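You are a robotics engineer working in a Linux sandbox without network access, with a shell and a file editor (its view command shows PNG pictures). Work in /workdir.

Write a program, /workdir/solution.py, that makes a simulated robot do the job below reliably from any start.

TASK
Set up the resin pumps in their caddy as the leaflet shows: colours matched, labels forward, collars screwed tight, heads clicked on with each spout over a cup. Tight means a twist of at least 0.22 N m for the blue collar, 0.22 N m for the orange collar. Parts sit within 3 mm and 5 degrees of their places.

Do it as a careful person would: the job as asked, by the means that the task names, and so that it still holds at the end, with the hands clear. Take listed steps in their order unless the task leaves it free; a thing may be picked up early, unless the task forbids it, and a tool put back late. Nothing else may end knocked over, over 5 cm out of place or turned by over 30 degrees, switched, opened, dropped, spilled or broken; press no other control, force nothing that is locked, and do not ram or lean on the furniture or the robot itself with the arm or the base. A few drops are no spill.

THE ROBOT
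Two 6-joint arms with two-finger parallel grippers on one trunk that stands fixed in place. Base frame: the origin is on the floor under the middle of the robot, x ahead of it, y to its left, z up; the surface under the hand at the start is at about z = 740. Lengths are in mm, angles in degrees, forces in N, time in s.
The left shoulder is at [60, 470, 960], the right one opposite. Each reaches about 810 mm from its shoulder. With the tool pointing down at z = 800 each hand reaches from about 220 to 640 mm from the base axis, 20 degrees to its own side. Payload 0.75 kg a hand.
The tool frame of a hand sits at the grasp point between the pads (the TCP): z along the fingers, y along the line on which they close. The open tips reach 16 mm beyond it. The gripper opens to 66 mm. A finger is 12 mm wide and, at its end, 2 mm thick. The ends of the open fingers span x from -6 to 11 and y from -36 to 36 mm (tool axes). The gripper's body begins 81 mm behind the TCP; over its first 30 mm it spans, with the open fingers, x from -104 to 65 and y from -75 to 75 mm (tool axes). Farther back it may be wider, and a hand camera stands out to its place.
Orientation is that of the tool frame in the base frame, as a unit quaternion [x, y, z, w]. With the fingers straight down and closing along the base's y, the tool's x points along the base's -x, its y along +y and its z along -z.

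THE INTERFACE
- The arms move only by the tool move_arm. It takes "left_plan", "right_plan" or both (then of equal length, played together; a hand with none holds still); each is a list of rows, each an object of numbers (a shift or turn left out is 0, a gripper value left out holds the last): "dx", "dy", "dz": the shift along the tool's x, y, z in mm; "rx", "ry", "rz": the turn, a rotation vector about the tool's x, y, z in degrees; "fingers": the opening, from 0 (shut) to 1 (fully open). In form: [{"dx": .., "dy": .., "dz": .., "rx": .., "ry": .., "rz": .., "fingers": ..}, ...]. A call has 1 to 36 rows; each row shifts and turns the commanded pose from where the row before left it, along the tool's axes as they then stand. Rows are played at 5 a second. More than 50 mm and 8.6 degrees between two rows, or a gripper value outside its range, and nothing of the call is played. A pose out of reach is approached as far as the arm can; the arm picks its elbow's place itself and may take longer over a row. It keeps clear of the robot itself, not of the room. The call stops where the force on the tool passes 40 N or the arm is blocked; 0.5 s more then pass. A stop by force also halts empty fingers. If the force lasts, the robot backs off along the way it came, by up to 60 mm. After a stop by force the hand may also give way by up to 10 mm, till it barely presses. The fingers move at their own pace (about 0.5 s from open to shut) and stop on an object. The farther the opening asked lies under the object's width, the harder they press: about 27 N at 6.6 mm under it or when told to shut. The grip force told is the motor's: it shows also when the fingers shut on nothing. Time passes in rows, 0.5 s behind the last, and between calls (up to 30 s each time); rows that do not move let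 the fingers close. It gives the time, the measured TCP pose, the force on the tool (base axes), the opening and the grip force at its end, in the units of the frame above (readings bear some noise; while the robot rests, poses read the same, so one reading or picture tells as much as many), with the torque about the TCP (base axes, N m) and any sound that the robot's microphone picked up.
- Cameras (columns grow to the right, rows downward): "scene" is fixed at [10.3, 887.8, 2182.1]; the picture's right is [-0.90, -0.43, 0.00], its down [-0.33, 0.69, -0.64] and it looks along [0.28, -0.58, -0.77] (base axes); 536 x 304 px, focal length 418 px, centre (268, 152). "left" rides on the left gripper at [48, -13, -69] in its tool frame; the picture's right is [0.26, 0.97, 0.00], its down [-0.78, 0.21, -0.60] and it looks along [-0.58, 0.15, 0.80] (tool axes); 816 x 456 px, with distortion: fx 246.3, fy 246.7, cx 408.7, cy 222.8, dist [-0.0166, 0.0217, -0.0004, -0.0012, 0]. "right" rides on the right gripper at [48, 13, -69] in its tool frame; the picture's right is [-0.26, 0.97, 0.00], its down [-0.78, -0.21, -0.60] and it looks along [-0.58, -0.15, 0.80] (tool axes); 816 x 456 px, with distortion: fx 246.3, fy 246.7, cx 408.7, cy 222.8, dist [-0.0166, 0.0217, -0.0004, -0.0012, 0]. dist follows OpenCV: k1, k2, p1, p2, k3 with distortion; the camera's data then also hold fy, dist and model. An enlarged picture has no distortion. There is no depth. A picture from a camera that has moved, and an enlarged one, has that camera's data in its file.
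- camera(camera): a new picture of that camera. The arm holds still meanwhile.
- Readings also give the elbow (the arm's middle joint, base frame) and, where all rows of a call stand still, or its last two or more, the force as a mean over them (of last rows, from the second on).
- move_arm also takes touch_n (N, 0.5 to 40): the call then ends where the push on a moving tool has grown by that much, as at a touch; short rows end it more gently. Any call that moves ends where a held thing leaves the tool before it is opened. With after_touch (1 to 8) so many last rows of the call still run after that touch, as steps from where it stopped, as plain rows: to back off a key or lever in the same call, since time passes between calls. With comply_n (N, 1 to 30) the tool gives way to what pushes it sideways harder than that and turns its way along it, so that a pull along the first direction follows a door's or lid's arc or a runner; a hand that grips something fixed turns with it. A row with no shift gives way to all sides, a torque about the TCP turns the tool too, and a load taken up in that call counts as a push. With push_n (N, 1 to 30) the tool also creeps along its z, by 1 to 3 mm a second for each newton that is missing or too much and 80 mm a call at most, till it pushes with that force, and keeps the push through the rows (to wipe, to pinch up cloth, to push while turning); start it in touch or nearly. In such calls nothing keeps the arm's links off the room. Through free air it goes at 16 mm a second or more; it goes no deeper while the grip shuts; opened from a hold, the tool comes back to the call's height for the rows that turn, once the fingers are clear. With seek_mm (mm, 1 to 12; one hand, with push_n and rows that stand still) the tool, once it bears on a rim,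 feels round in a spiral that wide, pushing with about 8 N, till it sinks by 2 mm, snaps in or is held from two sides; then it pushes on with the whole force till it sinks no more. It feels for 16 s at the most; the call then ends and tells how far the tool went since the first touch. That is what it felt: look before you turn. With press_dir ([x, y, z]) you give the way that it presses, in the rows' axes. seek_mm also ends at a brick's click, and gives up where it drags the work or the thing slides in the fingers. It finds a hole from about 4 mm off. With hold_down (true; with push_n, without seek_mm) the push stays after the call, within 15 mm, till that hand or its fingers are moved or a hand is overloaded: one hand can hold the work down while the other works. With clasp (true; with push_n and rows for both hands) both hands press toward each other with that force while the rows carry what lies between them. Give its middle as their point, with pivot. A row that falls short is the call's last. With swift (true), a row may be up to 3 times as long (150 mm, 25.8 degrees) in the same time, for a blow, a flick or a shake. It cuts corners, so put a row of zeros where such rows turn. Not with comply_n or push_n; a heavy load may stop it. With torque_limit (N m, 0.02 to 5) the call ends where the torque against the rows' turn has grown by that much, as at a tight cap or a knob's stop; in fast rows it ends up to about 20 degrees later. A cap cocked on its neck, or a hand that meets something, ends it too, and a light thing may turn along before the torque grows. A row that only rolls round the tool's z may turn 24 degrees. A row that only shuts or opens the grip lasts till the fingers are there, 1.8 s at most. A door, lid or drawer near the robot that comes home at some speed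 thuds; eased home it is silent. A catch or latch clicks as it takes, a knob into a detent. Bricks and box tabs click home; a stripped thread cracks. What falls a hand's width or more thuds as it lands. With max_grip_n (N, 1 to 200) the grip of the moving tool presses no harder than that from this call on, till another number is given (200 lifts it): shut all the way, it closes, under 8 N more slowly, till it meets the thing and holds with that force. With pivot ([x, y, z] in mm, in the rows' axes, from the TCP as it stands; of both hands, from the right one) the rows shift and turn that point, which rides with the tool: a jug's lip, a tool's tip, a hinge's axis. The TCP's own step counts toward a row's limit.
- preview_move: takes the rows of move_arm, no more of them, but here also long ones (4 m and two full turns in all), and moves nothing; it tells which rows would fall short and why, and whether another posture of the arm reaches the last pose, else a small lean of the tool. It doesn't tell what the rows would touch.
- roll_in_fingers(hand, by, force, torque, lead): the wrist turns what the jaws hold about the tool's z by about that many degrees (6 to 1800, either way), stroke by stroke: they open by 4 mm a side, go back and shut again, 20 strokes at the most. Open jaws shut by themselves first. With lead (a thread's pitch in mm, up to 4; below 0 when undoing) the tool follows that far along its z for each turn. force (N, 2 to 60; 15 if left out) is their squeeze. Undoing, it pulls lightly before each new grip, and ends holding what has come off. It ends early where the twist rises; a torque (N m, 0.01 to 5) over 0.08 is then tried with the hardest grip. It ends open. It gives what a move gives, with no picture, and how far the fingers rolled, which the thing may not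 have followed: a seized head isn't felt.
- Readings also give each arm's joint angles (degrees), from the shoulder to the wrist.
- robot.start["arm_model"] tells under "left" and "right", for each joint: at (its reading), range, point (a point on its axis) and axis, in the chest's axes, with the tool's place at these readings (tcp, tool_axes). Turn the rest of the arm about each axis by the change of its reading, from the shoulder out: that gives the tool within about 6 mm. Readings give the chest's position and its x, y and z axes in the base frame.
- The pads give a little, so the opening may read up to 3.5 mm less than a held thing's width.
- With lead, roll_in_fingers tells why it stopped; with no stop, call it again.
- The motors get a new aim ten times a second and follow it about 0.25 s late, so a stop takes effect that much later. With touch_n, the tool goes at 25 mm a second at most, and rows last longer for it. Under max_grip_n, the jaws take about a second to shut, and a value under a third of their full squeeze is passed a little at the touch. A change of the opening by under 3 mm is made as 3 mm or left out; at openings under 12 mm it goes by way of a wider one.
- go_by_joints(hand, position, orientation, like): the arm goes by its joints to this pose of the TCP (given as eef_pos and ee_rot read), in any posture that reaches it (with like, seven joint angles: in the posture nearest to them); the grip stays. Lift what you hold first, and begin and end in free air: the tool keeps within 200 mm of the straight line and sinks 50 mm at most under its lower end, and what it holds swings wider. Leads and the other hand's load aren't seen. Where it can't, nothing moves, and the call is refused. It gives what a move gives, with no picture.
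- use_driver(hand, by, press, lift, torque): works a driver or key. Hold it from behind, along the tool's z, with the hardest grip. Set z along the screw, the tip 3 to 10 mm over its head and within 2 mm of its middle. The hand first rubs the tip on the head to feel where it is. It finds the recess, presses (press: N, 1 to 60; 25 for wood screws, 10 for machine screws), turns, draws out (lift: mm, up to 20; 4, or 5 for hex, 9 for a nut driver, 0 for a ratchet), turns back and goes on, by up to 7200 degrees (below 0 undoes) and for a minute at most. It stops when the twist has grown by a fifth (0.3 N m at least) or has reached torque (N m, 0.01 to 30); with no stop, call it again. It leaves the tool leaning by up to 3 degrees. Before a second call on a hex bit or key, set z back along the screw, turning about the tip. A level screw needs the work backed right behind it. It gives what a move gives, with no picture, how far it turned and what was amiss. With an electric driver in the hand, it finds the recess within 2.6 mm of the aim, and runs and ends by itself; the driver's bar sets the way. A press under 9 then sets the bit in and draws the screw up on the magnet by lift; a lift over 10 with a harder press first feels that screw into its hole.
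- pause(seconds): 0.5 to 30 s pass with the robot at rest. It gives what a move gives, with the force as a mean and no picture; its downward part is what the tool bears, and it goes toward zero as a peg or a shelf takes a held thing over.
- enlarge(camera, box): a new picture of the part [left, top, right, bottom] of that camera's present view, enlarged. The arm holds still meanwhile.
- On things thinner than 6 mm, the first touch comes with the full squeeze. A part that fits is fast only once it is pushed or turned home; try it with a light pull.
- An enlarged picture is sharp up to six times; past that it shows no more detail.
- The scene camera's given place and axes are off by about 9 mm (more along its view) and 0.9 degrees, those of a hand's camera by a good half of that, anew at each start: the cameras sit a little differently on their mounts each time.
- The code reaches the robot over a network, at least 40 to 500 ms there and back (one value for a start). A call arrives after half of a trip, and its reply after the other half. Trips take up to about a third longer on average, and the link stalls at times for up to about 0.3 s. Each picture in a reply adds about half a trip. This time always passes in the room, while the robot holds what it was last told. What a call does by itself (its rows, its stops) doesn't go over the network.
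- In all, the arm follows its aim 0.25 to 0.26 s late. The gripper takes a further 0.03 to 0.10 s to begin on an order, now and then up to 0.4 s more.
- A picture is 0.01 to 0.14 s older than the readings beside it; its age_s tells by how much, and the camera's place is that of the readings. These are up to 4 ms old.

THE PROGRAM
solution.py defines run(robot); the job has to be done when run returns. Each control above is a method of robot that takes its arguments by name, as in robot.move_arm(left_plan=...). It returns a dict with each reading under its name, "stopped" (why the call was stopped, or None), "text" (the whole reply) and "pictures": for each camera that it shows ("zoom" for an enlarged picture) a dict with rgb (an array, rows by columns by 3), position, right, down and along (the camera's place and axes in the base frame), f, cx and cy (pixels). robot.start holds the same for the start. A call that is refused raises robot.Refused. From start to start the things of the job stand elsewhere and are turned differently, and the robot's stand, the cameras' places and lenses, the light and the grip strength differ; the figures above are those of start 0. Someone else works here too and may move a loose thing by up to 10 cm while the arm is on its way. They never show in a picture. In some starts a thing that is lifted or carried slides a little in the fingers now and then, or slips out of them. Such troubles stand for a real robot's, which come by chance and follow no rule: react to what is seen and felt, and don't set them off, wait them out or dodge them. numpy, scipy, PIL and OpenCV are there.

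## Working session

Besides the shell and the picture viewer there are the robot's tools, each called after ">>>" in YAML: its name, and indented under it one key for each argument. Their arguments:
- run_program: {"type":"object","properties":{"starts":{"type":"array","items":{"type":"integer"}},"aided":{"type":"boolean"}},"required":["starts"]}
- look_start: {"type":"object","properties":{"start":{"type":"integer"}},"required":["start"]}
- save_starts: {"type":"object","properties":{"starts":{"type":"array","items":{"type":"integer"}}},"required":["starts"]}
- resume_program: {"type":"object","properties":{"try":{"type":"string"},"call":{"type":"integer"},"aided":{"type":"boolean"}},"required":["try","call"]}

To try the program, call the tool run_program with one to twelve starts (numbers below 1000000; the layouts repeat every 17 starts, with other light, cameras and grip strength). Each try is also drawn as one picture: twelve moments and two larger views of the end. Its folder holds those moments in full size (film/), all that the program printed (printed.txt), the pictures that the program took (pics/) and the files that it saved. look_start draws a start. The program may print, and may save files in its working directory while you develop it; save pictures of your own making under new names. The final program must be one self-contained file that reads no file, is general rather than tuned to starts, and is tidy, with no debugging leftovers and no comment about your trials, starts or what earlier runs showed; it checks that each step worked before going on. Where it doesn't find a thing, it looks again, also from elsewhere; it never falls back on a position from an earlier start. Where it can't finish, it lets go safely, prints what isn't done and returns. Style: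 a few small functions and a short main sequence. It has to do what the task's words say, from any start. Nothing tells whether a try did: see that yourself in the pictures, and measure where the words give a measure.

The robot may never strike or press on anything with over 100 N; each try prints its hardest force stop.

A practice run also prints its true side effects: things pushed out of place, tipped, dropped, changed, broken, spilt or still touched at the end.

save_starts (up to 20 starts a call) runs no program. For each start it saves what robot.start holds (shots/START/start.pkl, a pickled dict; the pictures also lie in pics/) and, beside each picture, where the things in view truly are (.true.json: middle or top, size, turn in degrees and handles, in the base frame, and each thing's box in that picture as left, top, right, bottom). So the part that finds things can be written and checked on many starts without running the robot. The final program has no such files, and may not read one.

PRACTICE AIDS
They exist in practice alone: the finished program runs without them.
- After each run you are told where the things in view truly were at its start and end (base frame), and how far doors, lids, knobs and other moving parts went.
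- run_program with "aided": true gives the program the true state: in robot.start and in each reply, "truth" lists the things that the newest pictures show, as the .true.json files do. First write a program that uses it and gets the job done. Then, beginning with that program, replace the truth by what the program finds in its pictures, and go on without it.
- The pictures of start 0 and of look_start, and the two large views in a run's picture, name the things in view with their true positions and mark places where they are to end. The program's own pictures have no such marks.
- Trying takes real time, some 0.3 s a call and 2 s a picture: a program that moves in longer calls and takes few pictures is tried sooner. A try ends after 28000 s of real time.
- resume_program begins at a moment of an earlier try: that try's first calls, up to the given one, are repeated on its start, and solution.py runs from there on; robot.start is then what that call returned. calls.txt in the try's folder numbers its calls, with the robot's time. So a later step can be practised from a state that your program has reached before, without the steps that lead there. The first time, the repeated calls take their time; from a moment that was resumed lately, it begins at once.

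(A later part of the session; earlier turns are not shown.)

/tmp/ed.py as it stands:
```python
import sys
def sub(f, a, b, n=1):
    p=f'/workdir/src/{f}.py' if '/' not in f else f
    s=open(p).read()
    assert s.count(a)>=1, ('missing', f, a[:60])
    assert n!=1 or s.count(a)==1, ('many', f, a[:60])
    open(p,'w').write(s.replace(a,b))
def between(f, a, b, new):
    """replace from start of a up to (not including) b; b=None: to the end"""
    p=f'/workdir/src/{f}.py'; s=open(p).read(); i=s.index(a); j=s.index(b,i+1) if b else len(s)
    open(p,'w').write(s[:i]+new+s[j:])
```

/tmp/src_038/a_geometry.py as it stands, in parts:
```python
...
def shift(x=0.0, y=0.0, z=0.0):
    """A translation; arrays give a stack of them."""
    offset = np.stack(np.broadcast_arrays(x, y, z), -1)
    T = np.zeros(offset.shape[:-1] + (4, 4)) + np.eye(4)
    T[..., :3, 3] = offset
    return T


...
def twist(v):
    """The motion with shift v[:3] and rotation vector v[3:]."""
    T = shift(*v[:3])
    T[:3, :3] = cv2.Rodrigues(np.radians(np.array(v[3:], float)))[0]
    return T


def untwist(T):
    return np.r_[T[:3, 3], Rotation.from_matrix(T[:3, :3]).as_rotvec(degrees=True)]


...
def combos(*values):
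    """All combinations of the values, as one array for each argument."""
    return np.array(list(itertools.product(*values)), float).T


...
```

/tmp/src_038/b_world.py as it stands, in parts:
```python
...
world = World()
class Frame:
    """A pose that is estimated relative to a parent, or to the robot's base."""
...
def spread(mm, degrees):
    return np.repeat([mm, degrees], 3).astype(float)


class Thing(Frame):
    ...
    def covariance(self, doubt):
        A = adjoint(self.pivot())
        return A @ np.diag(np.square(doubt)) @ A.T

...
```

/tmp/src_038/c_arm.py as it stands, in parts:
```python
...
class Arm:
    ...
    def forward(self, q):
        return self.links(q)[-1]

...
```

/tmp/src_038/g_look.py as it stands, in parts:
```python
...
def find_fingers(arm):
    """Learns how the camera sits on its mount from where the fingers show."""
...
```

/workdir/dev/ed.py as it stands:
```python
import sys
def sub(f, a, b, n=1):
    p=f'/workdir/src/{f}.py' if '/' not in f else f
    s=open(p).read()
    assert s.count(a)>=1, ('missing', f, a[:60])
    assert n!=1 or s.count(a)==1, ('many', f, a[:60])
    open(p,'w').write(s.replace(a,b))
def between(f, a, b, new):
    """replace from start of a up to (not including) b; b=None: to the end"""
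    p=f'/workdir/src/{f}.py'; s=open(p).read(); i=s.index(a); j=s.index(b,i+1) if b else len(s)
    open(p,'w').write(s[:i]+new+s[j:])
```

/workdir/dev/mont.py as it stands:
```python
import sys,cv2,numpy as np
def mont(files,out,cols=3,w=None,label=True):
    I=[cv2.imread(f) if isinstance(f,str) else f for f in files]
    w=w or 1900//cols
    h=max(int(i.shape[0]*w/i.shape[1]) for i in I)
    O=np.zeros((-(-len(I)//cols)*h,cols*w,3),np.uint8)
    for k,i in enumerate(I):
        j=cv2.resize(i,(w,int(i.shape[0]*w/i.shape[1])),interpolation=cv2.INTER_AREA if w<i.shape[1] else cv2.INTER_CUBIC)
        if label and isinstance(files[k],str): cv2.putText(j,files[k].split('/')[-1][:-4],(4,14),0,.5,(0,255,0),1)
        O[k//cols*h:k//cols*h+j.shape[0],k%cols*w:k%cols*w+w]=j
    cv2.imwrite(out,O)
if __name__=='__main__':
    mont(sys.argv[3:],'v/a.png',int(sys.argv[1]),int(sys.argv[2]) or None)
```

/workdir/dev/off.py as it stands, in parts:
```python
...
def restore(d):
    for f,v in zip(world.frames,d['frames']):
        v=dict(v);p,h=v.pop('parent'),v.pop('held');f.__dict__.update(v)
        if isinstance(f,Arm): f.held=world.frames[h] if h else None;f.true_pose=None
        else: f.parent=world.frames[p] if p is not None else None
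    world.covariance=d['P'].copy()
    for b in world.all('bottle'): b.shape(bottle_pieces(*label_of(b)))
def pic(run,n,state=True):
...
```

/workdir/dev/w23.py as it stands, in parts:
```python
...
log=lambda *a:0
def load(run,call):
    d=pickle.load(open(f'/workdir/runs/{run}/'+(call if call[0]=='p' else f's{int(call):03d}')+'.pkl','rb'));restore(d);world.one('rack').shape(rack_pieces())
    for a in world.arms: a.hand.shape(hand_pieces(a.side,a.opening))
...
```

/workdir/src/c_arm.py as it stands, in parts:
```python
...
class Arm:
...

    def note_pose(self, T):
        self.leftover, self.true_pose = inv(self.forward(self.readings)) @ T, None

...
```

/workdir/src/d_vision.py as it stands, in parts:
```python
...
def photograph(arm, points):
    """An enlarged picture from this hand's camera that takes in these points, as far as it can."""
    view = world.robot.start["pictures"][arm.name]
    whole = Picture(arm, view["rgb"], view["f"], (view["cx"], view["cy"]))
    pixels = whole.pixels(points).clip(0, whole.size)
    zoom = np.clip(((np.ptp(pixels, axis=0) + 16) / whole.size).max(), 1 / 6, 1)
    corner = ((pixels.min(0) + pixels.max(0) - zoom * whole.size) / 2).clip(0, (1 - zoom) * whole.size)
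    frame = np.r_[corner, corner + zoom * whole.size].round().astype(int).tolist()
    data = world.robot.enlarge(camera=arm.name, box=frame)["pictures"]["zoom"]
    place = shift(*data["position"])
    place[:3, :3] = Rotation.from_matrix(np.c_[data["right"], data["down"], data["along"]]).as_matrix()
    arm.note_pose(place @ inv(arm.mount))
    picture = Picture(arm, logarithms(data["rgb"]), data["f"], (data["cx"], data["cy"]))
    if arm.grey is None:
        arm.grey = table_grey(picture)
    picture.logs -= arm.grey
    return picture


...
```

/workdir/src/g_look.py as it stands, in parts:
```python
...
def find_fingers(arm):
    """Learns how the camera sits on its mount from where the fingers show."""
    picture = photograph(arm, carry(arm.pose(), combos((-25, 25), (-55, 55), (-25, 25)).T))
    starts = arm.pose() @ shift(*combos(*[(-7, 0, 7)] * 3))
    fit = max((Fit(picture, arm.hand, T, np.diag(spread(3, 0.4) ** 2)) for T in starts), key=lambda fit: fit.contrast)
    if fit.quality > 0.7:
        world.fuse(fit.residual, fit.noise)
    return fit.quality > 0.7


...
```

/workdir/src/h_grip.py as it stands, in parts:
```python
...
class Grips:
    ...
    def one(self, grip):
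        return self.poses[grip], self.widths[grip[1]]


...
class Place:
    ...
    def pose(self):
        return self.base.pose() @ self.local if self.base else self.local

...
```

View /workdir/runs/039_start78/film.png

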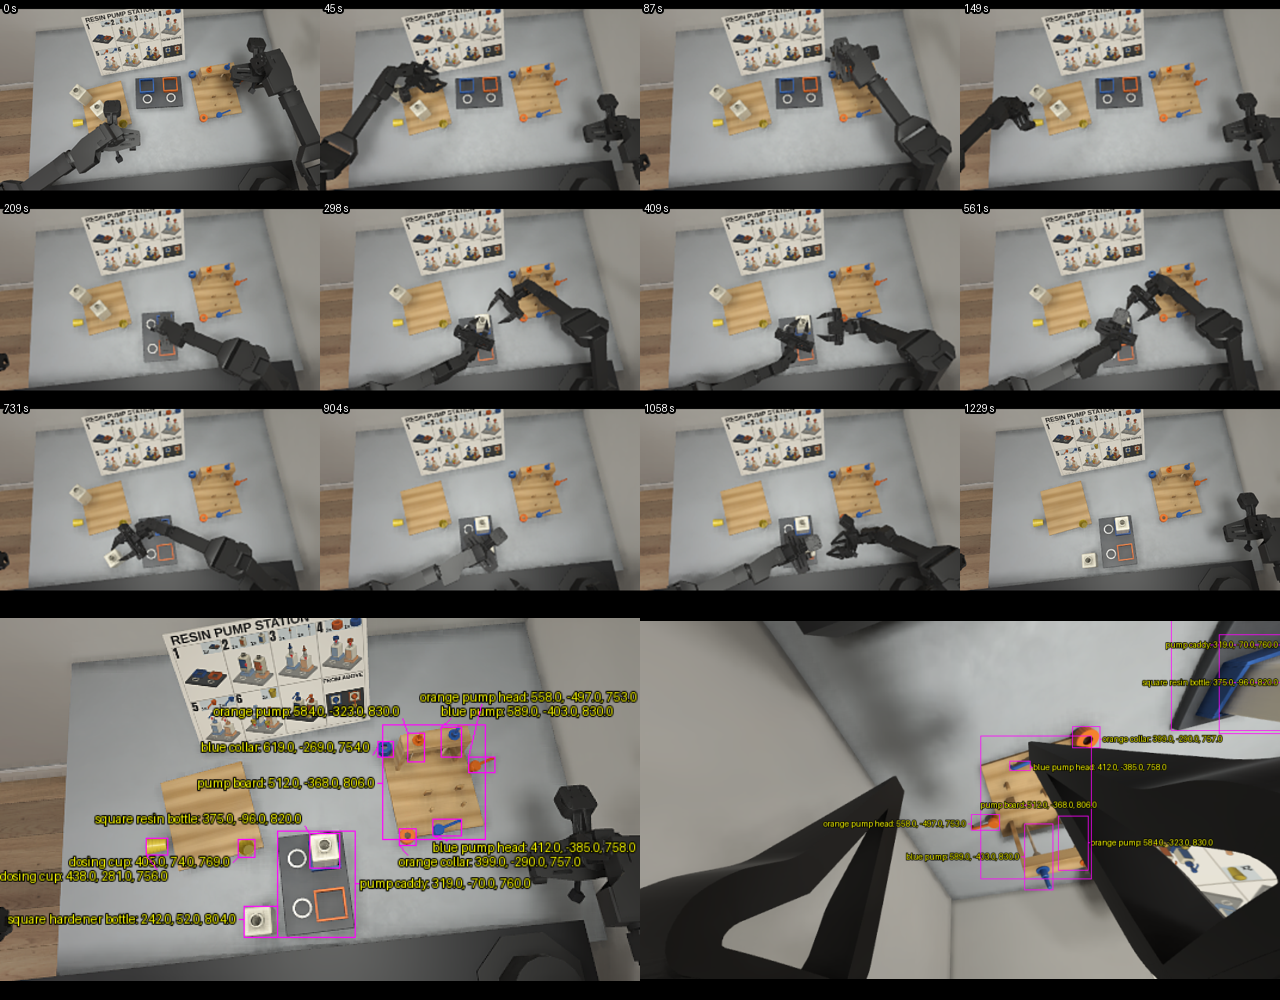

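```bash
cd /workdir; W=150 dev/lg 039_start78 155 175 | head -60; cd dev; cat > w43.py <<'E'
from w23 import *
import re
run='039_start78'
L=open(f'/workdir/runs/{run}/log.txt').read().split('\n')
for l in L:
    if ' PIC ' in l and 130<int(l[1:].split()[0])<180:
        n=int(l.split()[3]);d=pickle.load(open(f'/workdir/runs/{run}/p{n:03d}.pkl','rb'));restore(d)
        a=world.arms[0];b=world.one('bottle','blue');t=d['truth']['square resin bottle'][0]
        print(l[:28],'read z %.1f'%a.forward(a.readings)[2,3],'tool z %.1f'%a.pose()[2,3],'bottom z %.1f'%b.pose()[2,3],'true mid',t['centre'],'local',inv(b.local)[:3,3] if a.held else '', 'q',a.readings,'err',(a.to_joints@a.errors))
E
python3 w43.py; grep -h "<< ease_down" ../runs/03[389]*/log.txt | wc -l; for f in ../runs/039*/log.txt; do echo $f $(awk '/>> install/{c=$5 $6} /<< ease_down/ && c ~ /bottle/ {printf "%s ", $5}' $f); done
```

```text
[155] left 4 [368.5, -95.7, 912.0] F [1.0, -0.6, -0.1] w 26.9 
[156] left 4 [369.1, -99.1, 904.8] F [-3.1, 8.1, 0.0] w 26.9 
[157] PIC 60 left f 528
[157] blue bottle q 0.97 seen 0.64 chi 0 [-2. 1.8 -1.1] tilt 0/0 yaw 1/-179
[158] PIC 61 right f 334
[158] blue bottle q 0.91 seen 0.97 chi 3 [-2.2 1.7 -0.9] tilt 0/0 yaw 1/-179
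[158] caddy q 1.00 seen 0.06 chi 4 [-2.3 1.3 -0. ] tilt 0/0 yaw -179/-179
[158] caddy q 0.75 seen 0.60 chi 5 [-2.5 1.3 -0. ] tilt 0/0 yaw -179/-179
[158] fine [-0.2 1.9 0. ] z 784.1
[159] left 3 [369.7, -98.0, 904.2] F [-3.3, 12.6, -1.3] w 26.9 
[159] fine [-0. -0. -3.] z 790.2
[160] left 3 [369.8, -98.1, 901.3] F [-2.1, 9.6, -0.2] w 26.9 
[160] fine [-0.3 -1. -3. ] z 787.3
[161] left 3 [369.4, -100.5, 900.4] F [-1.3, 5.4, 0.6] w 26.9 
[161] fine [-0.5 1.3 0. ] z 786.4
[162] left 3 [369.2, -99.3, 898.8] F [-0.8, 5.4, -1.6] w 26.9 
[162] fine [0.1 0. -3. ] z 784.8
[163] left 3 [369.0, -98.9, 894.2] F [-1.9, 4.7, -0.2] w 26.9 
[163] fine [0.4 -0.8 -3. ] z 780.2
[164] left 3 [368.9, -99.0, 890.3] F [-2.9, 10.4, 1.0] w 26.9 
[164] fine [0. -0. -3.] z 776.3
[165] left 3 [369.1, -99.2, 888.7] F [-2.1, 8.0, -0.3] w 26.9 
[165] fine [0. -0. -3.] z 774.7
[166] left 3 [370.3, -99.6, 886.9] F [-2.1, 4.4, 0.5] w 26.9 
[166] fine [-0. -0. -3.] z 772.9
[167] left 3 [370.2, -99.5, 883.2] F [-2.3, 8.4, 0.1] w 26.9 
[167] fine [-0. -0. -3.] z 769.2
[168] left 3 [370.8, -99.7, 881.4] F [-1.9, 6.6, -0.1] w 26.9 
[168] fine [-0. 0. -3.] z 767.4
[169] left 3 [370.9, -99.7, 878.9] F [-2.4, 5.0, 0.6] w 26.9 
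[169] fine [-0. 0. -3.] z 764.9
[170] left 3 [371.3, -99.9, 877.6] F [-1.5, 6.0, 2.2] w 26.9 
[170] fine [-0. 0. -3.] z 763.6
[171] left 3 [372.0, -100.4, 877.8] F [-3.3, 10.2, 5.4] w 26.9 
[171] fine [-0. 0. -3.] z 763.8
[172] left 3 [372.8, -101.0, 878.2] F [-4.8, 12.9, 6.3] w 26.9 
[172] >> wiggle left 
[173] left 27 [374.0, -102.3, 878.4] F [0.8, 2.5, 3.6] w 26.9 
[174] left 4 [373.3, -102.1, 878.2] F [2.0, -2.1, -0.7] w 26.9 
[174] << ease_down 8.1
[175] left 9 [371.1, -100.7, 917.2] F [1.6, -0.5, -8.7] w 26.9 
[132 t267] PIC 52 left f 643 read z 889.5 tool z 885.3 bottom z 748.0 true mid [470.0, 165.0, 812.0] local  q [-59.1  23.6 114.1  86.1  51.2  48.7] err [ 0.1 -0.4  0.1 -0.2 -0.1  2.1]
[135 t271] PIC 53 left f 618 read z 879.2 tool z 874.8 bottom z 747.5 true mid [470.0, 165.0, 812.0] local  q [-57.1  26.6 111.8  88.6  50.2  47.1] err [ 0.2 -0.8  0.6 -0.6 -0.1  2.3]
[145 t285] PIC 54 left f 545 read z 900.9 tool z 896.4 bottom z 774.9 true mid [466.0, 169.0, 845.0] local [ -3.7   2.2 121.5] q [-54.3  24.2 108.9  83.3  48.4  56.6] err [ 0.2 -0.9  0.7 -0.6 -0.2  2.3]
[147 t290] PIC 55 left f 528 read z 916.3 tool z 911.2 bottom z 794.5 true mid [374.0, -98.0, 860.0] local [ -2.5   1.2 116.8] q [-72.   40.7  75.1  72.5  38.2  85.2] err [ 0.2 -0.7  0.8 -0.6 -0.3  2.3]
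[149 t295] PIC 56 left f 528 read z 914.5 tool z 909.6 bottom z 792.7 true mid [374.0, -98.0, 858.0] local [ -2.5   1.2 116.9] q [-72.   40.8  75.2  72.5  38.2  85.2] err [ 0.2 -0.7  0.8 -0.6 -0.3  2.3]
[150 t295] PIC 57 right f 32 read z 914.5 tool z 909.6 bottom z 792.8 true mid [374.0, -98.0, 858.0] local [ -2.5   1.2 116.9] q [-72.   40.8  75.2  72.5  38.2  85.2] err [ 0.2 -0.7  0.8 -0.6 -0.3  2.3]
[153 t300] PIC 58 left f 528 read z 920.7 tool z 916.1 bottom z 799.5 true mid [376.0, -99.0, 864.0] local [ -2.4   1.  116.6] q [-71.8  40.1  75.6  73.2  37.7  83.9] err [ 0.2 -0.8  0.8 -0.5 -0.1  2.4]
[154 t300] PIC 59 right f 30 read z 920.7 tool z 916.1 bottom z 799.5 true mid [375.0, -99.0, 864.0] local [ -2.4   1.  116.6] q [-71.8  40.1  75.6  73.2  37.7  83.9] err [ 0.2 -0.8  0.8 -0.5 -0.1  2.4]
[157 t303] PIC 60 left f 528 read z 905.2 tool z 900.5 bottom z 784.0 true mid [375.0, -100.0, 849.0] local [ -2.3   0.9 116.4] q [-71.8  41.7  75.6  74.5  37.2  81.9] err [ 0.2 -0.8  0.9 -0.5 -0.1  2.4]
[158 t303] PIC 61 right f 33 read z 905.2 tool z 900.5 bottom z 783.9 true mid [375.0, -100.0, 849.0] local [ -2.3   1.  116.5] q [-71.8  41.7  75.6  74.5  37.2  81.9] err [ 0.2 -0.8  0.9 -0.5 -0.1  2.4]
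[178 t339] PIC 62 left f 528 read z 915.4 tool z 910.6 bottom z 794.3 true mid [373.0, -97.0, 859.0] local [ -2.3   1.  116.4] q [-71.8  40.5  75.9  73.9  37.4  82.8] err [ 0.2 -0.8  0.9 -0.6 -0.2  2.4]
487
../runs/039_start68/log.txt 3.4 -0.6 0.3
../runs/039_start69/log.txt -0.0 -0.1 -0.3 -0.3
../runs/039_start70/log.txt 0.1 0.3
../runs/039_start71/log.txt 0.2 0.7 0.4 0.2 0.5
../runs/039_start72/log.txt 18.9 -3.9 0.4
../runs/039_start73/log.txt 0.2 0.0
../runs/039_start74/log.txt 0.4 -0.4
../runs/039_start75/log.txt 0.0 -1.9 0.3
../runs/039_start76/log.txt -3.2 -0.2 -2.5 -1.8 1.0
../runs/039_start77/log.txt 0.5 0.7
../runs/039_start78/log.txt 8.1 8.0 6.5 7.3 25.5 26.2 25.6 26.3 3.4 -0.5 27.4 26.8 26.5 27.6 5.0 25.3 25.6 26.2 26.6 4.3
../runs/039_start79/log.txt -1.1 0.9
```

>>> save_starts:
  starts: [68,69,70,71,72,73,74,75,76,77,78,79]

```text
shots/68: start.pkl, pics/000_scene.true.json, pics/000_right.true.json, pics/000_left.true.json
shots/69: start.pkl, pics/000_scene.true.json, pics/000_right.true.json, pics/000_left.true.json
shots/70: start.pkl, pics/000_scene.true.json, pics/000_right.true.json, pics/000_left.true.json
shots/71: start.pkl, pics/000_scene.true.json, pics/000_right.true.json, pics/000_left.true.json
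shots/72: start.pkl, pics/000_scene.true.json, pics/000_right.true.json, pics/000_left.true.json
shots/73: start.pkl, pics/000_scene.true.json, pics/000_right.true.json, pics/000_left.true.json
shots/74: start.pkl, pics/000_scene.true.json, pics/000_right.true.json, pics/000_left.true.json
shots/75: start.pkl, pics/000_scene.true.json, pics/000_right.true.json, pics/000_left.true.json
shots/76: start.pkl, pics/000_scene.true.json, pics/000_right.true.json, pics/000_left.true.json
shots/77: start.pkl, pics/000_scene.true.json, pics/000_right.true.json, pics/000_left.true.json
shots/78: start.pkl, pics/000_scene.true.json, pics/000_right.true.json, pics/000_left.true.json
shots/79: start.pkl, pics/000_scene.true.json, pics/000_right.true.json, pics/000_left.true.json
```

```bash
cd /workdir/dev; cat > w44.py <<'E'
from off import *
for f in sorted(glob.glob('/workdir/shots/*/start.pkl'),key=lambda f:int(f.split('/')[-2])):
    s=pickle.load(open(f,'rb'));out=[]
    for a in world.arms:
        T=shift(*s[a.name+'_eef_pos']);T[:3,:3]=Rotation.from_quat(s[a.name+'_ee_rot']).as_matrix()
        d=s['pictures'][a.name];C=shift(*d['position']);C[:3,:3]=Rotation.from_matrix(np.c_[d['right'],d['down'],d['along']]).as_matrix()
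        q=np.delete(s[a.name+"_joint angles"],2)*np.array([-a.side,1,1,-a.side,1,-a.side])
        out+=[untwist(inv(a.mount)@inv(T)@C),untwist(inv(a.forward(q))@T)[:3],round(d['f'])]
    print(f.split('/')[-2],*out,s['chest position'])
E
python3 w44.py | tail -22
```

```text
7 [ 0.2  0.2 -0.1 -0.1  0.  -0. ] [-0.2  0.2 -0.3] 246 [ 0.5  0.2  0.  -0.  -0.   0.1] [-0.1  0.   0.4] 246 [0.1, 0.0, 960.0]
8 [-0.2  0.3  0.1  0.1  0.  -0.1] [ 0.3 -0.3 -0.6] 246 [-0.2 -0.4 -0.2 -0.  -0.1 -0. ] [-0.3 -0.3 -0.1] 246 [-0.1, 0.1, 959.9]
9 [ 0.6  0.1 -0.3 -0.   0.  -0.1] [ 0.2 -0.4 -0.2] 246 [ 0.5  0.1 -0.2 -0.1 -0.   0. ] [-0.1 -0.   0.1] 246 [0.1, -0.0, 960.0]
10 [ 0.2 -0.5 -0.3 -0.1 -0.  -0.2] [-0.3  0.5 -0.5] 246 [ 0.9  0.  -0.1 -0.1 -0.1 -0. ] [-0.3 -0.1 -0.4] 246 [0.0, -0.1, 959.8]
11 [ 0.1  0.   0.1 -0.1  0.  -0.2] [0.2 0.1 0. ] 246 [ 0.1  0.4  0.1 -0.1 -0.1 -0.1] [-0.1 -0.   0.3] 246 [0.1, -0.2, 960.0]
12 [ 0.2  0.  -0.3 -0.   0.1 -0. ] [0.2 0.3 0.1] 246 [ 0.9  0.1 -0.6  0.   0.   0.1] [-0.2 -0.4  0.2] 246 [-0.1, -0.0, 960.1]
13 [-0.1 -0.  -0.2  0.   0.  -0.1] [-0.2 -0.  -0.1] 246 [-0.2 -0.5 -0.3 -0.   0.1  0. ] [-0.4 -0.1 -0.2] 246 [-0.2, 0.1, 959.9]
14 [-0.5  0.5 -0.   0.1 -0.1 -0. ] [ 0.  -0.1  0.1] 246 [-0.4 -0.1 -0.1  0.  -0.1  0.1] [-0.  -0.1  0.3] 246 [-0.1, 0.0, 960.0]
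15 [-0.4  0.2 -0.3 -0.1 -0.  -0.1] [ 0.1 -0.2  0.5] 246 [-0.6 -0.1  0.  -0.1 -0.   0. ] [-0.   0.3  0.1] 246 [0.0, 0.0, 959.9]
16 [ 0.4 -0.3  0.4 -0.  -0.1 -0.1] [-0.1 -0.1  0.4] 246 [-0.1  0.3  0.4 -0.1 -0.1 -0.1] [-0.2  0.3 -0.1] 246 [0.1, 0.0, 960.0]
68 [-0.2  0.2  3.6 -0.1 -0.1 -0.1] [-0.5 -0.1  0.2] 246 [-0.6  0.5  0.3 -0.1 -0.   0.1] [ 0.1 -0.   0.2] 246 [0.0, -0.0, 960.1]
69 [ 0.2  0.2  0.4 -0.2  0.1 -0.1] [ 0.2 -0.2 -0.4] 246 [ 0.2  0.1  0.5 -0.2  0.  -0. ] [-0.3 -0.  -0.3] 246 [0.0, 0.1, 959.8]
70 [ 0.1  0.5  0.2 -0.   0.  -0.1] [ 0.2  0.1 -0.2] 246 [-0.1  0.3 -0.1 -0.1  0.  -0. ] [-0.   0.  -0.1] 246 [-0.2, -0.2, 959.9]
71 [ 0.4 -0.1 -0.3 -0.1 -0.1 -0.1] [ 0.1 -0.  -0.1] 246 [ 0.6 -0.6 -0.2 -0.1 -0.1  0.1] [-0.1  0.5  0.1] 246 [-0.1, 0.1, 959.8]
72 [-0.1 -0.  -0.3 -0.1 -0.   0. ] [0.  0.1 0.2] 246 [ 0.  -0.7 -0.6 -0.1 -0.   0. ] [-0.2 -0.2  0.2] 246 [-0.0, 0.0, 960.1]
73 [ 0.5  0.3 -0.1  0.1 -0.  -0.1] [ 0.3 -0.3  0.1] 246 [ 0.8  0.2 -0.  -0.  -0.1 -0.1] [-0.3 -0.1 -0. ] 246 [-0.1, 0.1, 959.9]
74 [-0.   0.2 -0.  -0.   0.2 -0. ] [-0.  -0.1  0.4] 246 [-0.3  0.2  0.1 -0.1  0.1  0.2] [ 0.2 -0.1 -0.2] 246 [0.0, -0.1, 960.0]
75 [-0.3  0.4  0.2 -0.  -0.  -0.1] [-0.1 -0.1  0.1] 246 [-0.5 -0.4 -0.1 -0.  -0.1  0. ] [-0.4  0.  -0.1] 246 [-0.2, 0.1, 960.1]
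76 [-0.1  0.6 -0.1  0.1 -0.  -0.1] [ 0.5 -0.2  0.2] 246 [-0.2  0.3  0.  -0.1 -0.  -0. ] [0.  0.1 0.1] 246 [0.1, -0.0, 960.0]
77 [-0.1 -0.4 -0.2 -0.1  0.  -0. ] [ 0.2  0.2 -0.1] 246 [-0.4 -0.2 -0.4 -0.1  0.1  0. ] [-0.3  0.2 -0. ] 246 [-0.1, -0.0, 960.1]
78 [ 0.1 -0.4  6.5  0.1  0.1 -0.1] [-0.4  0.  -0.4] 246 [ 0.1 -0.2 -0.5  0.2  0.  -0. ] [-0.2 -0.2  0.1] 246 [0.1, 0.1, 959.9]
79 [-0.3  0.4  0.  -0.   0.1 -0.1] [-0.3  0.1 -0. ] 246 [-0.1 -0.1 -0.2 -0.1  0.   0. ] [0.2 0.1 0.3] 246 [-0.2, -0.1, 960.1]
```

```bash
cd /workdir/dev; cat > w45.py <<'E'
from off import *
seen=set()
for run in sorted(glob.glob('/workdir/runs/0[23]*'))[::-1]:
    s=run.split('start')[1];fs=sorted(glob.glob(run+'/p[0-9]*.pkl'))
    if s in seen or len(fs)<30: continue
    seen.add(s);R={'left':[],'right':[]}
    for f in fs[::4]:
        d=pickle.load(open(f,'rb'));v=[x for x in d['frames'] if x.get('name')==d['arm']][0];a=[a for a in world.arms if a.name==d['arm']][0]
        R[d['arm']].append(untwist(inv(a.mount)@v['leftover']@a.mount))
    m=[np.median(R[k],0) for k in R]
    if max(abs(x).max() for x in m)>.45 or len(seen)<3: print(s,*[f'{k} {np.median(R[k],0).round(2)} sd {np.std(R[k],0).round(2)}' for k in R])
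print(len(seen))
E
python3 w45.py; python3 - <<'E'
import json,glob
for s in (77,78,68):
    print(open(f'/workdir/shots/{s}/pics/000_left.json').read()[:600].replace('\n',' ').replace('  ',''))
E
```

```text
79 left [-0.1 -0.1 -0.1 -0.1  0.1 -0.1] sd [0.3 0.3 0.3 0.1 0.1 0.1] right [-0.1  0.1 -0.1 -0.1  0.   0. ] sd [0.4 0.4 0.3 0.1 0.1 0.1]
78 left [-0.  -0.1  6.8 -0.1  0.1 -0.1] sd [0.3 0.5 0.3 0.1 0.1 0.1] right [ 0.1 -0.5 -0.  -0.1 -0.1  0.1] sd [0.4 0.3 0.3 0.1 0.1 0.1]
68 left [-0.2  0.   3.3 -0.1 -0.  -0.1] sd [0.5 0.4 0.3 0.1 0.1 0.1] right [ 0.1  0.   0.  -0.1 -0.1  0.1] sd [0.4 0.4 0.4 0.1 0.1 0. ]
51 left [-0.1  0.2  0.6 -0.1 -0.  -0. ] sd [0.3 0.4 0.3 0.1 0.1 0.1] right [ 0.1  0.  -0.1 -0.1 -0.1  0.1] sd [0.4 0.4 0.3 0.1 0.1 0.1]
35 left [-0.2  0.6 -0.1 -0.1  0.1 -0.1] sd [0.3 0.4 0.3 0.1 0.  0. ] right [ 0.3  0.1  0.1 -0.1 -0.   0. ] sd [0.5 0.4 0.3 0.1 0.1 0.1]
48 left [ 0.1  0.2 -0.3 -0.1  0.1 -0.1] sd [0.4 0.5 0.4 0.  0.1 0.1] right [ 0.5 -0.2  0.2 -0.1 -0.  -0. ] sd [0.5 0.4 0.3 0.1 0.1 0.1]
42 left [-0.2 -0.   2.6 -0.1  0.  -0. ] sd [0.4 0.4 0.3 0.1 0.1 0.1] right [-0.1 -0.1 -0.  -0.1 -0.   0.1] sd [0.4 0.4 0.3 0.1 0.1 0.1]
7 left [ 0.1  0.2 -0.5 -0.1  0.  -0.1] sd [0.3 0.4 0.3 0.1 0.1 0.1] right [-0.  -0.1  0.2 -0.1 -0.1  0.1] sd [0.4 0.4 0.3 0.1 0.1 0.1]
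5 left [-0.   0.2 -0.5 -0.1 -0.  -0. ] sd [0.3 0.5 0.4 0.1 0.1 0.1] right [ 0.1  0.   0.2 -0.1 -0.   0.1] sd [0.5 0.4 0.4 0.  0.1 0.1]
10 left [ 0.   0.3 -0.6 -0.1  0.  -0.1] sd [0.3 0.4 0.3 0.1 0.1 0.1] right [ 0.3 -0.1 -0.  -0.1 -0.1  0.1] sd [0.4 0.3 0.4 0.1 0.1 0.1]
11 left [-0.1  0.3 -0.8 -0.2  0.  -0.1] sd [0. 0. 0. 0. 0. 0.] right [-0.5 -0.1 -0.1 -0.  -0.1 -0. ] sd [0.4 0.3 0.4 0.1 0.1 0. ]
57
{"position": [288.4, 95.1, 1054.9], "right": [-0.2544, 0.9668, 0.0218], "down": [0.7848, 0.1932, 0.5888], "along": [0.565, 0.1668, -0.808], "f": 246.3, "cx": 408.7, "cy": 222.8, "fy": 246.7, "dist": [-0.0166, 0.0217, -0.0004, -0.0012, 0], "model": "radial", "age_s": 0.043}
{"position": [240.8, 42.8, 1114.1], "right": [-0.2537, 0.967, 0.0226], "down": [0.7835, 0.1917, 0.591], "along": [0.5673, 0.1676, -0.8063], "f": 246.3, "cx": 408.7, "cy": 222.8, "fy": 246.7, "dist": [-0.0166, 0.0217, -0.0004, -0.0012, 0], "model": "radial", "age_s": 0.032}
{"position": [306.1, 24.1, 1090.9], "right": [-0.2478, 0.9685, 0.0232], "down": [0.7851, 0.1868, 0.5906], "along": [0.5676, 0.1646, -0.8067], "f": 246.3, "cx": 408.7, "cy": 222.8, "fy": 246.7, "dist": [-0.0166, 0.0217, -0.0004, -0.0012, 0], "model": "radial", "age_s": 0.086}
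```

>>> save_starts:
  starts: [80,81,82,83,84,85,86,87,88,89,90,91,92,93,94,95,96,97,98,99]

```text
shots/80: start.pkl, pics/000_scene.true.json, pics/000_right.true.json, pics/000_left.true.json
shots/81: start.pkl, pics/000_scene.true.json, pics/000_right.true.json, pics/000_left.true.json
shots/82: start.pkl, pics/000_scene.true.json, pics/000_right.true.json, pics/000_left.true.json
shots/83: start.pkl, pics/000_scene.true.json, pics/000_right.true.json, pics/000_left.true.json
shots/84: start.pkl, pics/000_scene.true.json, pics/000_right.true.json, pics/000_left.true.json
shots/85: start.pkl, pics/000_scene.true.json, pics/000_right.true.json, pics/000_left.true.json
shots/86: start.pkl, pics/000_scene.true.json, pics/000_right.true.json, pics/000_left.true.json
shots/87: start.pkl, pics/000_scene.true.json, pics/000_right.true.json, pics/000_left.true.json
shots/88: start.pkl, pics/000_scene.true.json, pics/000_right.true.json, pics/000_left.true.json
shots/89: start.pkl, pics/000_scene.true.json, pics/000_right.true.json, pics/000_left.true.json
shots/90: start.pkl, pics/000_scene.true.json, pics/000_right.true.json, pics/000_left.true.json
shots/91: start.pkl, pics/000_scene.true.json, pics/000_right.true.json, pics/000_left.true.json
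shots/92: start.pkl, pics/000_scene.true.json, pics/000_right.true.json, pics/000_left.true.json
shots/93: start.pkl, pics/000_scene.true.json, pics/000_right.true.json, pics/000_left.true.json
shots/94: start.pkl, pics/000_scene.true.json, pics/000_right.true.json, pics/000_left.true.json
shots/95: start.pkl, pics/000_scene.true.json, pics/000_right.true.json, pics/000_left.true.json
shots/96: start.pkl, pics/000_scene.true.json, pics/000_right.true.json, pics/000_left.true.json
shots/97: start.pkl, pics/000_scene.true.json, pics/000_right.true.json, pics/000_left.true.json
shots/98: start.pkl, pics/000_scene.true.json, pics/000_right.true.json, pics/000_left.true.json
shots/99: start.pkl, pics/000_scene.true.json, pics/000_right.true.json, pics/000_left.true.json
```

```bash
cd /workdir/dev; python3 w44.py | tail -20 | cut -c1-140; python3 - <<'E'
import pickle
a,st=pickle.load(open('/workdir/runs/039_start78/calls.pkl','rb'))
e=[r for n,k,r in a if n=='enlarge'][3];print(e)
E
cd ..; python3 -c "
import cv2,numpy as np
cv2.imwrite('v/a.png',np.hstack([cv2.imread(f'shots/{s}/pics/000_left.png') for s in (77,78)]))"
```

```text
80 [-0.5  0.2  0.1 -0.1  0.  -0.1] [-0.1  0.3  0. ] 246 [-0.6 -0.2 -0.4 -0.1 -0.  -0. ] [-0.2  0.2  0.1] 246 [0.1, 0.0, 960.0]
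81 [-0.3 -0.3 -0.4 -0.1  0.  -0.2] [ 0.   0.1 -0.2] 246 [ 0.7 -0.7 -0.6 -0.1 -0.  -0. ] [-0.2  0.1 -0.1] 246 [0.1, -0.1, 960.1]
82 [-0.2  0.   0.4  0.1  0.   0. ] [-0.4  0.2  0.2] 246 [-0.2  0.3  0.1  0.1 -0.1  0.1] [-0.2  0.2  0.3] 246 [0.0, -0.1, 960.2]
83 [-0.1 -0.1 -0.5  0.1  0.1  0. ] [ 0.1  0.4 -0.1] 246 [ 0.3 -0.9 -0.3 -0.  -0.1  0.1] [-0.3 -0.1 -0.3] 246 [-0.1, 0.2, 960.1]
84 [-0.4  0.1 -0.2 -0.1 -0.  -0.1] [-0.2  0.4  0.1] 246 [-0.4 -0.3 -0.1 -0.2  0.1  0.1] [-0.3  0.3 -0.1] 246 [-0.1, 0.1, 960.0]
85 [-0.2  0.4  0.1 -0.1 -0.   0. ] [-0.5  0.1 -0.1] 246 [-0.5 -0.3 -0.1 -0.1 -0.1  0. ] [-0.3 -0.1 -0.3] 246 [-0.1, 0.2, 960.1]
86 [ 0.6  0.1  0.1 -0.1 -0.1 -0.1] [ 0.1 -0.1  0.3] 246 [ 0.5  0.4  0.4 -0.2 -0.   0. ] [-0.1 -0.3 -0.1] 246 [-0.1, -0.0, 960.1]
87 [ 0.3  0.7 -0.1  0.   0.1 -0.1] [ 0.2 -0.4 -0. ] 246 [-0.   0.3  0.5 -0.  -0.  -0. ] [0.  0.3 0.2] 246 [-0.1, 0.0, 960.0]
88 [-0.4  0.4  0.3 -0.1  0.1 -0.1] [0.1 0.1 0.3] 246 [-0.6  0.4  0.  -0.1  0.1  0.1] [0.1 0.2 0.3] 246 [0.0, 0.2, 960.0]
89 [-0.   0.3  0.1 -0.  -0.1 -0.1] [-0.3  0.4  0.1] 246 [-0.6  0.2 -0.2 -0.1 -0.   0.1] [-0.1  0.3 -0. ] 246 [-0.1, -0.0, 959.9]
90 [-0.  -0.6 -0.2 -0.1 -0.1 -0. ] [-0.4  0.1  0.1] 246 [ 0.7 -0.1 -0.5 -0.1 -0.1  0. ] [0.2 0.1 0.3] 246 [0.1, 0.0, 960.0]
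91 [-0.1 -0.3 -0.5 -0.   0.   0. ] [ 0.1 -0.   0.6] 246 [ 0.8 -0.  -0.1 -0.1 -0.2  0.1] [ 0.1 -0.  -0. ] 246 [-0.2, 0.2, 960.1]
92 [-0.5 -0.1 -0.1 -0.1 -0.  -0.1] [ 0.1 -0.1 -0.2] 246 [-0.6 -0.3 -0.2 -0.1  0.   0. ] [-0.4  0.1 -0.5] 246 [0.0, -0.0, 960.1]
93 [ 0.6 -0.  -0.2 -0.   0.  -0.2] [-0.2 -0.4  0.1] 246 [ 0.4  0.4  0.2 -0.1 -0.  -0.1] [-0.1 -0.1  0.2] 246 [-0.1, -0.3, 959.9]
94 [ 0.4 -0.2 -0.1 -0.  -0.  -0.1] [-0.2 -0.1  0.3] 246 [ 0.6  0.2 -0.4  0.   0.   0. ] [-0.4 -0.1 -0.2] 246 [-0.1, -0.1, 960.0]
95 [-0.3  0.4 -0.2 -0.1 -0.1 -0. ] [-0.4  0.   0.3] 246 [-0.4  0.  -0.3 -0.1  0.   0. ] [-0.1  0.3  0.4] 246 [0.1, -0.1, 959.9]
96 [ 0.   0.  -0.4 -0.1 -0.  -0.1] [-0.3  0.4  0.6] 246 [-0.2  0.2  0.1 -0.  -0.   0.1] [-0.3  0.3 -0.2] 246 [0.2, 0.0, 959.9]
97 [-0.7  0.2 -0.1  0.1  0.1 -0.2] [-0.   0.5  0.1] 246 [-0.3 -0.2 -0.2 -0.  -0.1 -0.1] [-0.1  0.1 -0.1] 246 [-0.1, 0.1, 960.0]
98 [-0.3  0.1 -0.3 -0.   0.1  0. ] [-0.5 -0.2  0.2] 246 [-0.6 -0.4 -0.4 -0.   0.1  0.1] [-0.5 -0.3 -0.1] 246 [-0.0, 0.1, 959.9]
99 [ 0.1  0.5  0.1  0.   0.  -0.1] [-0.   0.   0.2] 246 [-0.2  0.3  0.3 -0.  -0.1  0. ] [ 0.   0.  -0.3] 246 [-0.0, 0.0, 959.9]
{'stopped': None, 'text': '2.06 times; it has an f, cx and cy of its own', '2.06 times; it has an f, cx and cy of its own': ''}
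```

View /workdir/v/a.png

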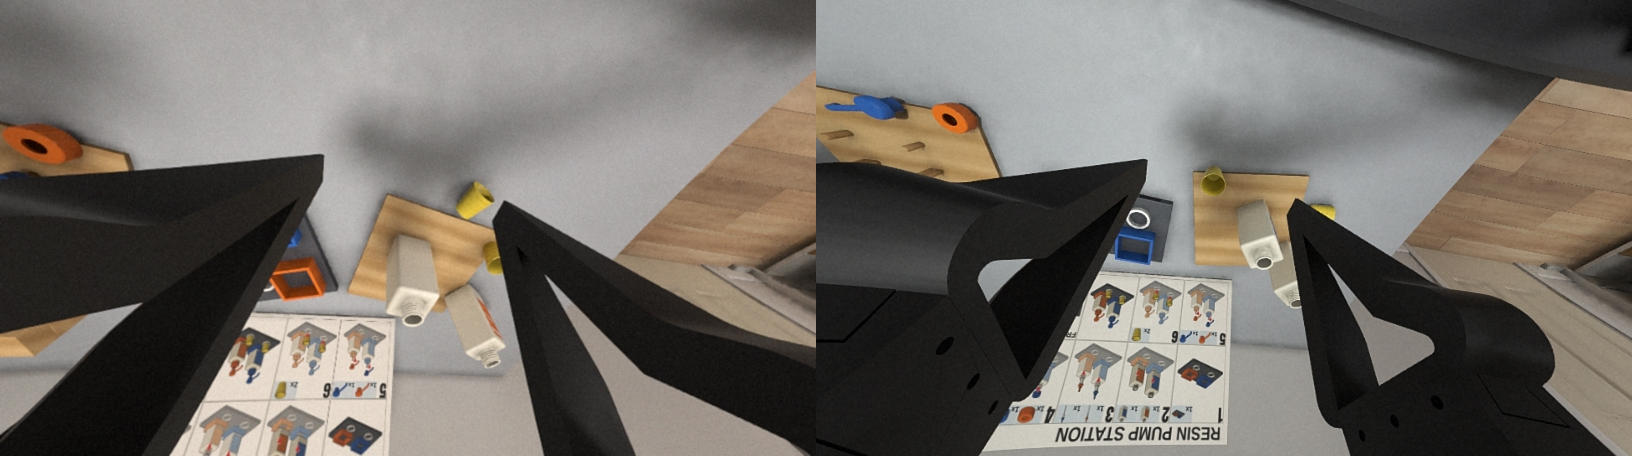

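```bash
cd /workdir/dev; cat > w46.py <<'E'
from off import *
seen={}
for run in sorted(glob.glob('/workdir/runs/0[23]*')):
    if os.path.exists(run+'/end.pkl') and os.path.exists(run+'/p030.pkl'):
        restore(pickle.load(open(run+'/end.pkl','rb')));seen[run.split('start')[1]]=[untwist(inv(a.mount)@a.camera.local) for a in world.arms]
X=np.array(list(seen.values()));print(X.mean(0),X.std(0),abs(X).max(0),sep='\n')
for k in ('78','68','42','51'): print(k,*seen[k])
print(sorted(X[:,0,2].round(1).tolist()),sorted(X[:,1,2].round(1).tolist()))
E
python3 w46.py; grep -n "mount" ../src/*.py ../dev/hook.py ../dev/off.py
```

```text
[[-0.8  0.9 -0.5  0.1  0.  -0.1]
 [-0.2  0.4 -1.6  0.1 -0.1  0. ]]
[[3.  3.4 6.4 0.3 0.3 0.3]
 [3.1 2.7 5.8 0.3 0.3 0.3]]
[[ 7.7  8.2 18.2  0.6  1.   0.9]
 [ 7.6  6.4 13.1  0.8  0.7  0.9]]
78 [  0.7   1.4 -18.2  -0.2   0.7  -0.7] [-1.4 -0.1 -0.1 -0.2  0.   0.4]
68 [ -1.5  -0.5 -14.6   0.3   0.3  -0.1] [-0.6 -1.9 -6.1 -0.1 -0.1 -0.1]
42 [ -2.6   0.7 -15.    0.1   0.2   0.2] [  3.    0.5 -11.3   0.1  -0.4   0.3]
51 [ -2.6  -3.1 -12.6   0.1   0.1   0.1] [ -1.1   2.9 -11.1   0.5  -0.1   0.3]
[-18.2, -15.0, -14.6, -12.6, -11.9, -10.1, -6.9, -6.7, -5.9, -5.7, -4.6, -4.5, -4.2, -4.1, -4.0, -3.9, -3.8, -3.8, -3.7, -3.6, -3.4, -2.2, -1.4, -1.2, -1.1, -0.9, -0.7, -0.5, -0.1, 1.0, 1.0, 1.0, 1.1, 1.3, 1.7, 1.9, 1.9, 2.7, 2.8, 2.8, 2.9, 3.7, 3.8, 5.0, 5.3, 5.5, 5.6, 5.7, 6.5, 6.6, 7.1, 7.7, 8.2, 8.7, 8.7, 10.4, 10.6] [-13.1, -11.3, -11.1, -10.2, -9.4, -9.1, -9.1, -8.2, -8.1, -7.2, -7.1, -7.0, -6.5, -6.1, -5.9, -5.8, -5.6, -5.2, -5.1, -4.7, -4.3, -3.9, -3.7, -3.2, -3.1, -2.7, -1.9, -1.6, -1.1, -1.1, -1.0, -0.8, -0.5, -0.1, -0.1, 0.3, 0.5, 0.7, 0.8, 0.9, 1.5, 2.3, 2.5, 3.0, 3.5, 3.9, 3.9, 4.0, 4.3, 4.3, 4.7, 4.7, 7.1, 8.6, 9.3, 10.8, 11.6]
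../src/c_arm.py:27:        self.mount = shift(47.7, -12.6 * side, -68.9)
../src/c_arm.py:28:        self.mount[:3, :3] = np.c_[right, np.cross(along, right), along]
../src/c_arm.py:29:        self.camera = Frame(self, self.mount, spread(4.5, 0.5))
../src/d_vision.py:108:    arm.note_pose(place @ inv(arm.mount))
../src/g_look.py:35:    """Learns how the camera sits on its mount from where the fingers show."""
../src/h_grip.py:41:        eye = (grips.poses @ world.arms[0].mount)[..., 2, 3]
```

```bash
cd /workdir/dev; cat > /tmp/e2.py <<'E'
import sys; sys.path.insert(0,'/workdir/dev')
from ed import *
sub('c_arm','''        self.camera = Frame(self, self.mount, spread(4.5, 0.5))
''','''        self.camera, self.mount_offsets = Frame(self, self.mount, (3.5, 3.5, 7, 0.5, 0.5, 0.5)), []
''')
sub('c_arm','''    def note_pose(self, T):
''','''    def note_camera(self, data):
        """Takes in the camera's place that comes with a picture, and learns which mount that assumes."""
        place = shift(*data["position"])
        place[:3, :3] = Rotation.from_matrix(np.c_[data["right"], data["down"], data["along"]]).as_matrix()
        self.mount_offsets.append(untwist(inv(self.forward(self.readings) @ self.mount) @ place))
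        self.note_pose(place @ inv(self.mount @ twist(np.median(self.mount_offsets, axis=0))))

    def note_pose(self, T):
''')
sub('d_vision','''    place = shift(*data["position"])
    place[:3, :3] = Rotation.from_matrix(np.c_[data["right"], data["down"], data["along"]]).as_matrix()
    arm.note_pose(place @ inv(arm.mount))
''','''    arm.note_camera(data)
''')
sub('g_look','''    starts = arm.pose() @ shift(*combos(*[(-7, 0, 7)] * 3))
''','''    starts = arm.pose() @ shift(*arm.mount[:3, :3] @ combos((-6, 0, 6), (-6, 0, 6), (-15, -5, 5, 15)))
''')
E
python3 /tmp/e2.py; cat > w47.py <<'E'
from off import *
from multiprocessing import Pool
runs={}
for run in sorted(glob.glob('/workdir/runs/0[23]*')):
    if os.path.exists(run+'/end.pkl') and os.path.exists(run+'/p030.pkl') and 'install' in open(run+'/log.txt').read()[3000:] and '>> install' not in open(run+'/log.txt').read()[:1000]: runs[run.split('start')[1]]=os.path.basename(run)
def job(run):
    global photograph
    restore(pickle.load(open(f'/workdir/runs/{run}/end.pkl','rb')));final={a.name:a.camera.local.copy() for a in world.arms};out=[]
    for n in (1,2):
        p=pic(run,n);a=p.arm;photograph=lambda *x:p
        b=a.camera.block;world.covariance[b,:]=0;world.covariance[:,b]=0;world.covariance[b,b]=np.diag(np.square((3.5,3.5,7,.5,.5,.5)));a.camera.local=a.mount.copy()
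        ok=find_fingers(a);out.append((run[-2:],a.name,ok,untwist(inv(final[a.name])@a.camera.local)[:3],untwist(inv(a.mount)@final[a.name])[:3]))
    return out
with Pool(2) as P: R=sum(P.map(job,list(runs.values())),[])
E=np.array([r[3] for r in R if r[2]]);print(len(R),E.mean(0),E.std(0))
for r in R:
    if not r[2] or norm(r[3])>1.2: print(*r)
E
export OMP_NUM_THREADS=1 OPENBLAS_NUM_THREADS=1; time python3 w47.py
```

```text
multiprocessing.pool.RemoteTraceback: 
"""
Traceback (most recent call last):
  File "/workdir/dev/w47.py", line 12, in job
    ok=find_fingers(a);out.append((run[-2:],a.name,ok,untwist(inv(final[a.name])@a.camera.local)[:3],untwist(inv(a.mount)@final[a.name])[:3]))
  File "/workdir/src/g_look.py", line 36, in find_fingers
    picture = photograph(arm, carry(arm.pose(), combos((-25, 25), (-55, 55), (-25, 25)).T))
  File "/workdir/src/d_vision.py", line 105, in photograph
    data = world.robot.enlarge(camera=arm.name, box=frame)["pictures"]["zoom"]
           ^^^^^^^^^^^^^^^^^^^
AttributeError: 'Fake' object has no attribute 'enlarge'
"""

The above exception was the direct cause of the following exception:

Traceback (most recent call last):
  File "/workdir/dev/w47.py", line 14, in <module>
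    with Pool(2) as P: R=sum(P.map(job,list(runs.values())),[])
                             ~~~~~^^^^^^^^^^^^^^^^^^^^^^^^^
AttributeError: 'Fake' object has no attribute 'enlarge'

real	0m2.022s
user	0m2.756s
sys	0m0.120s
```

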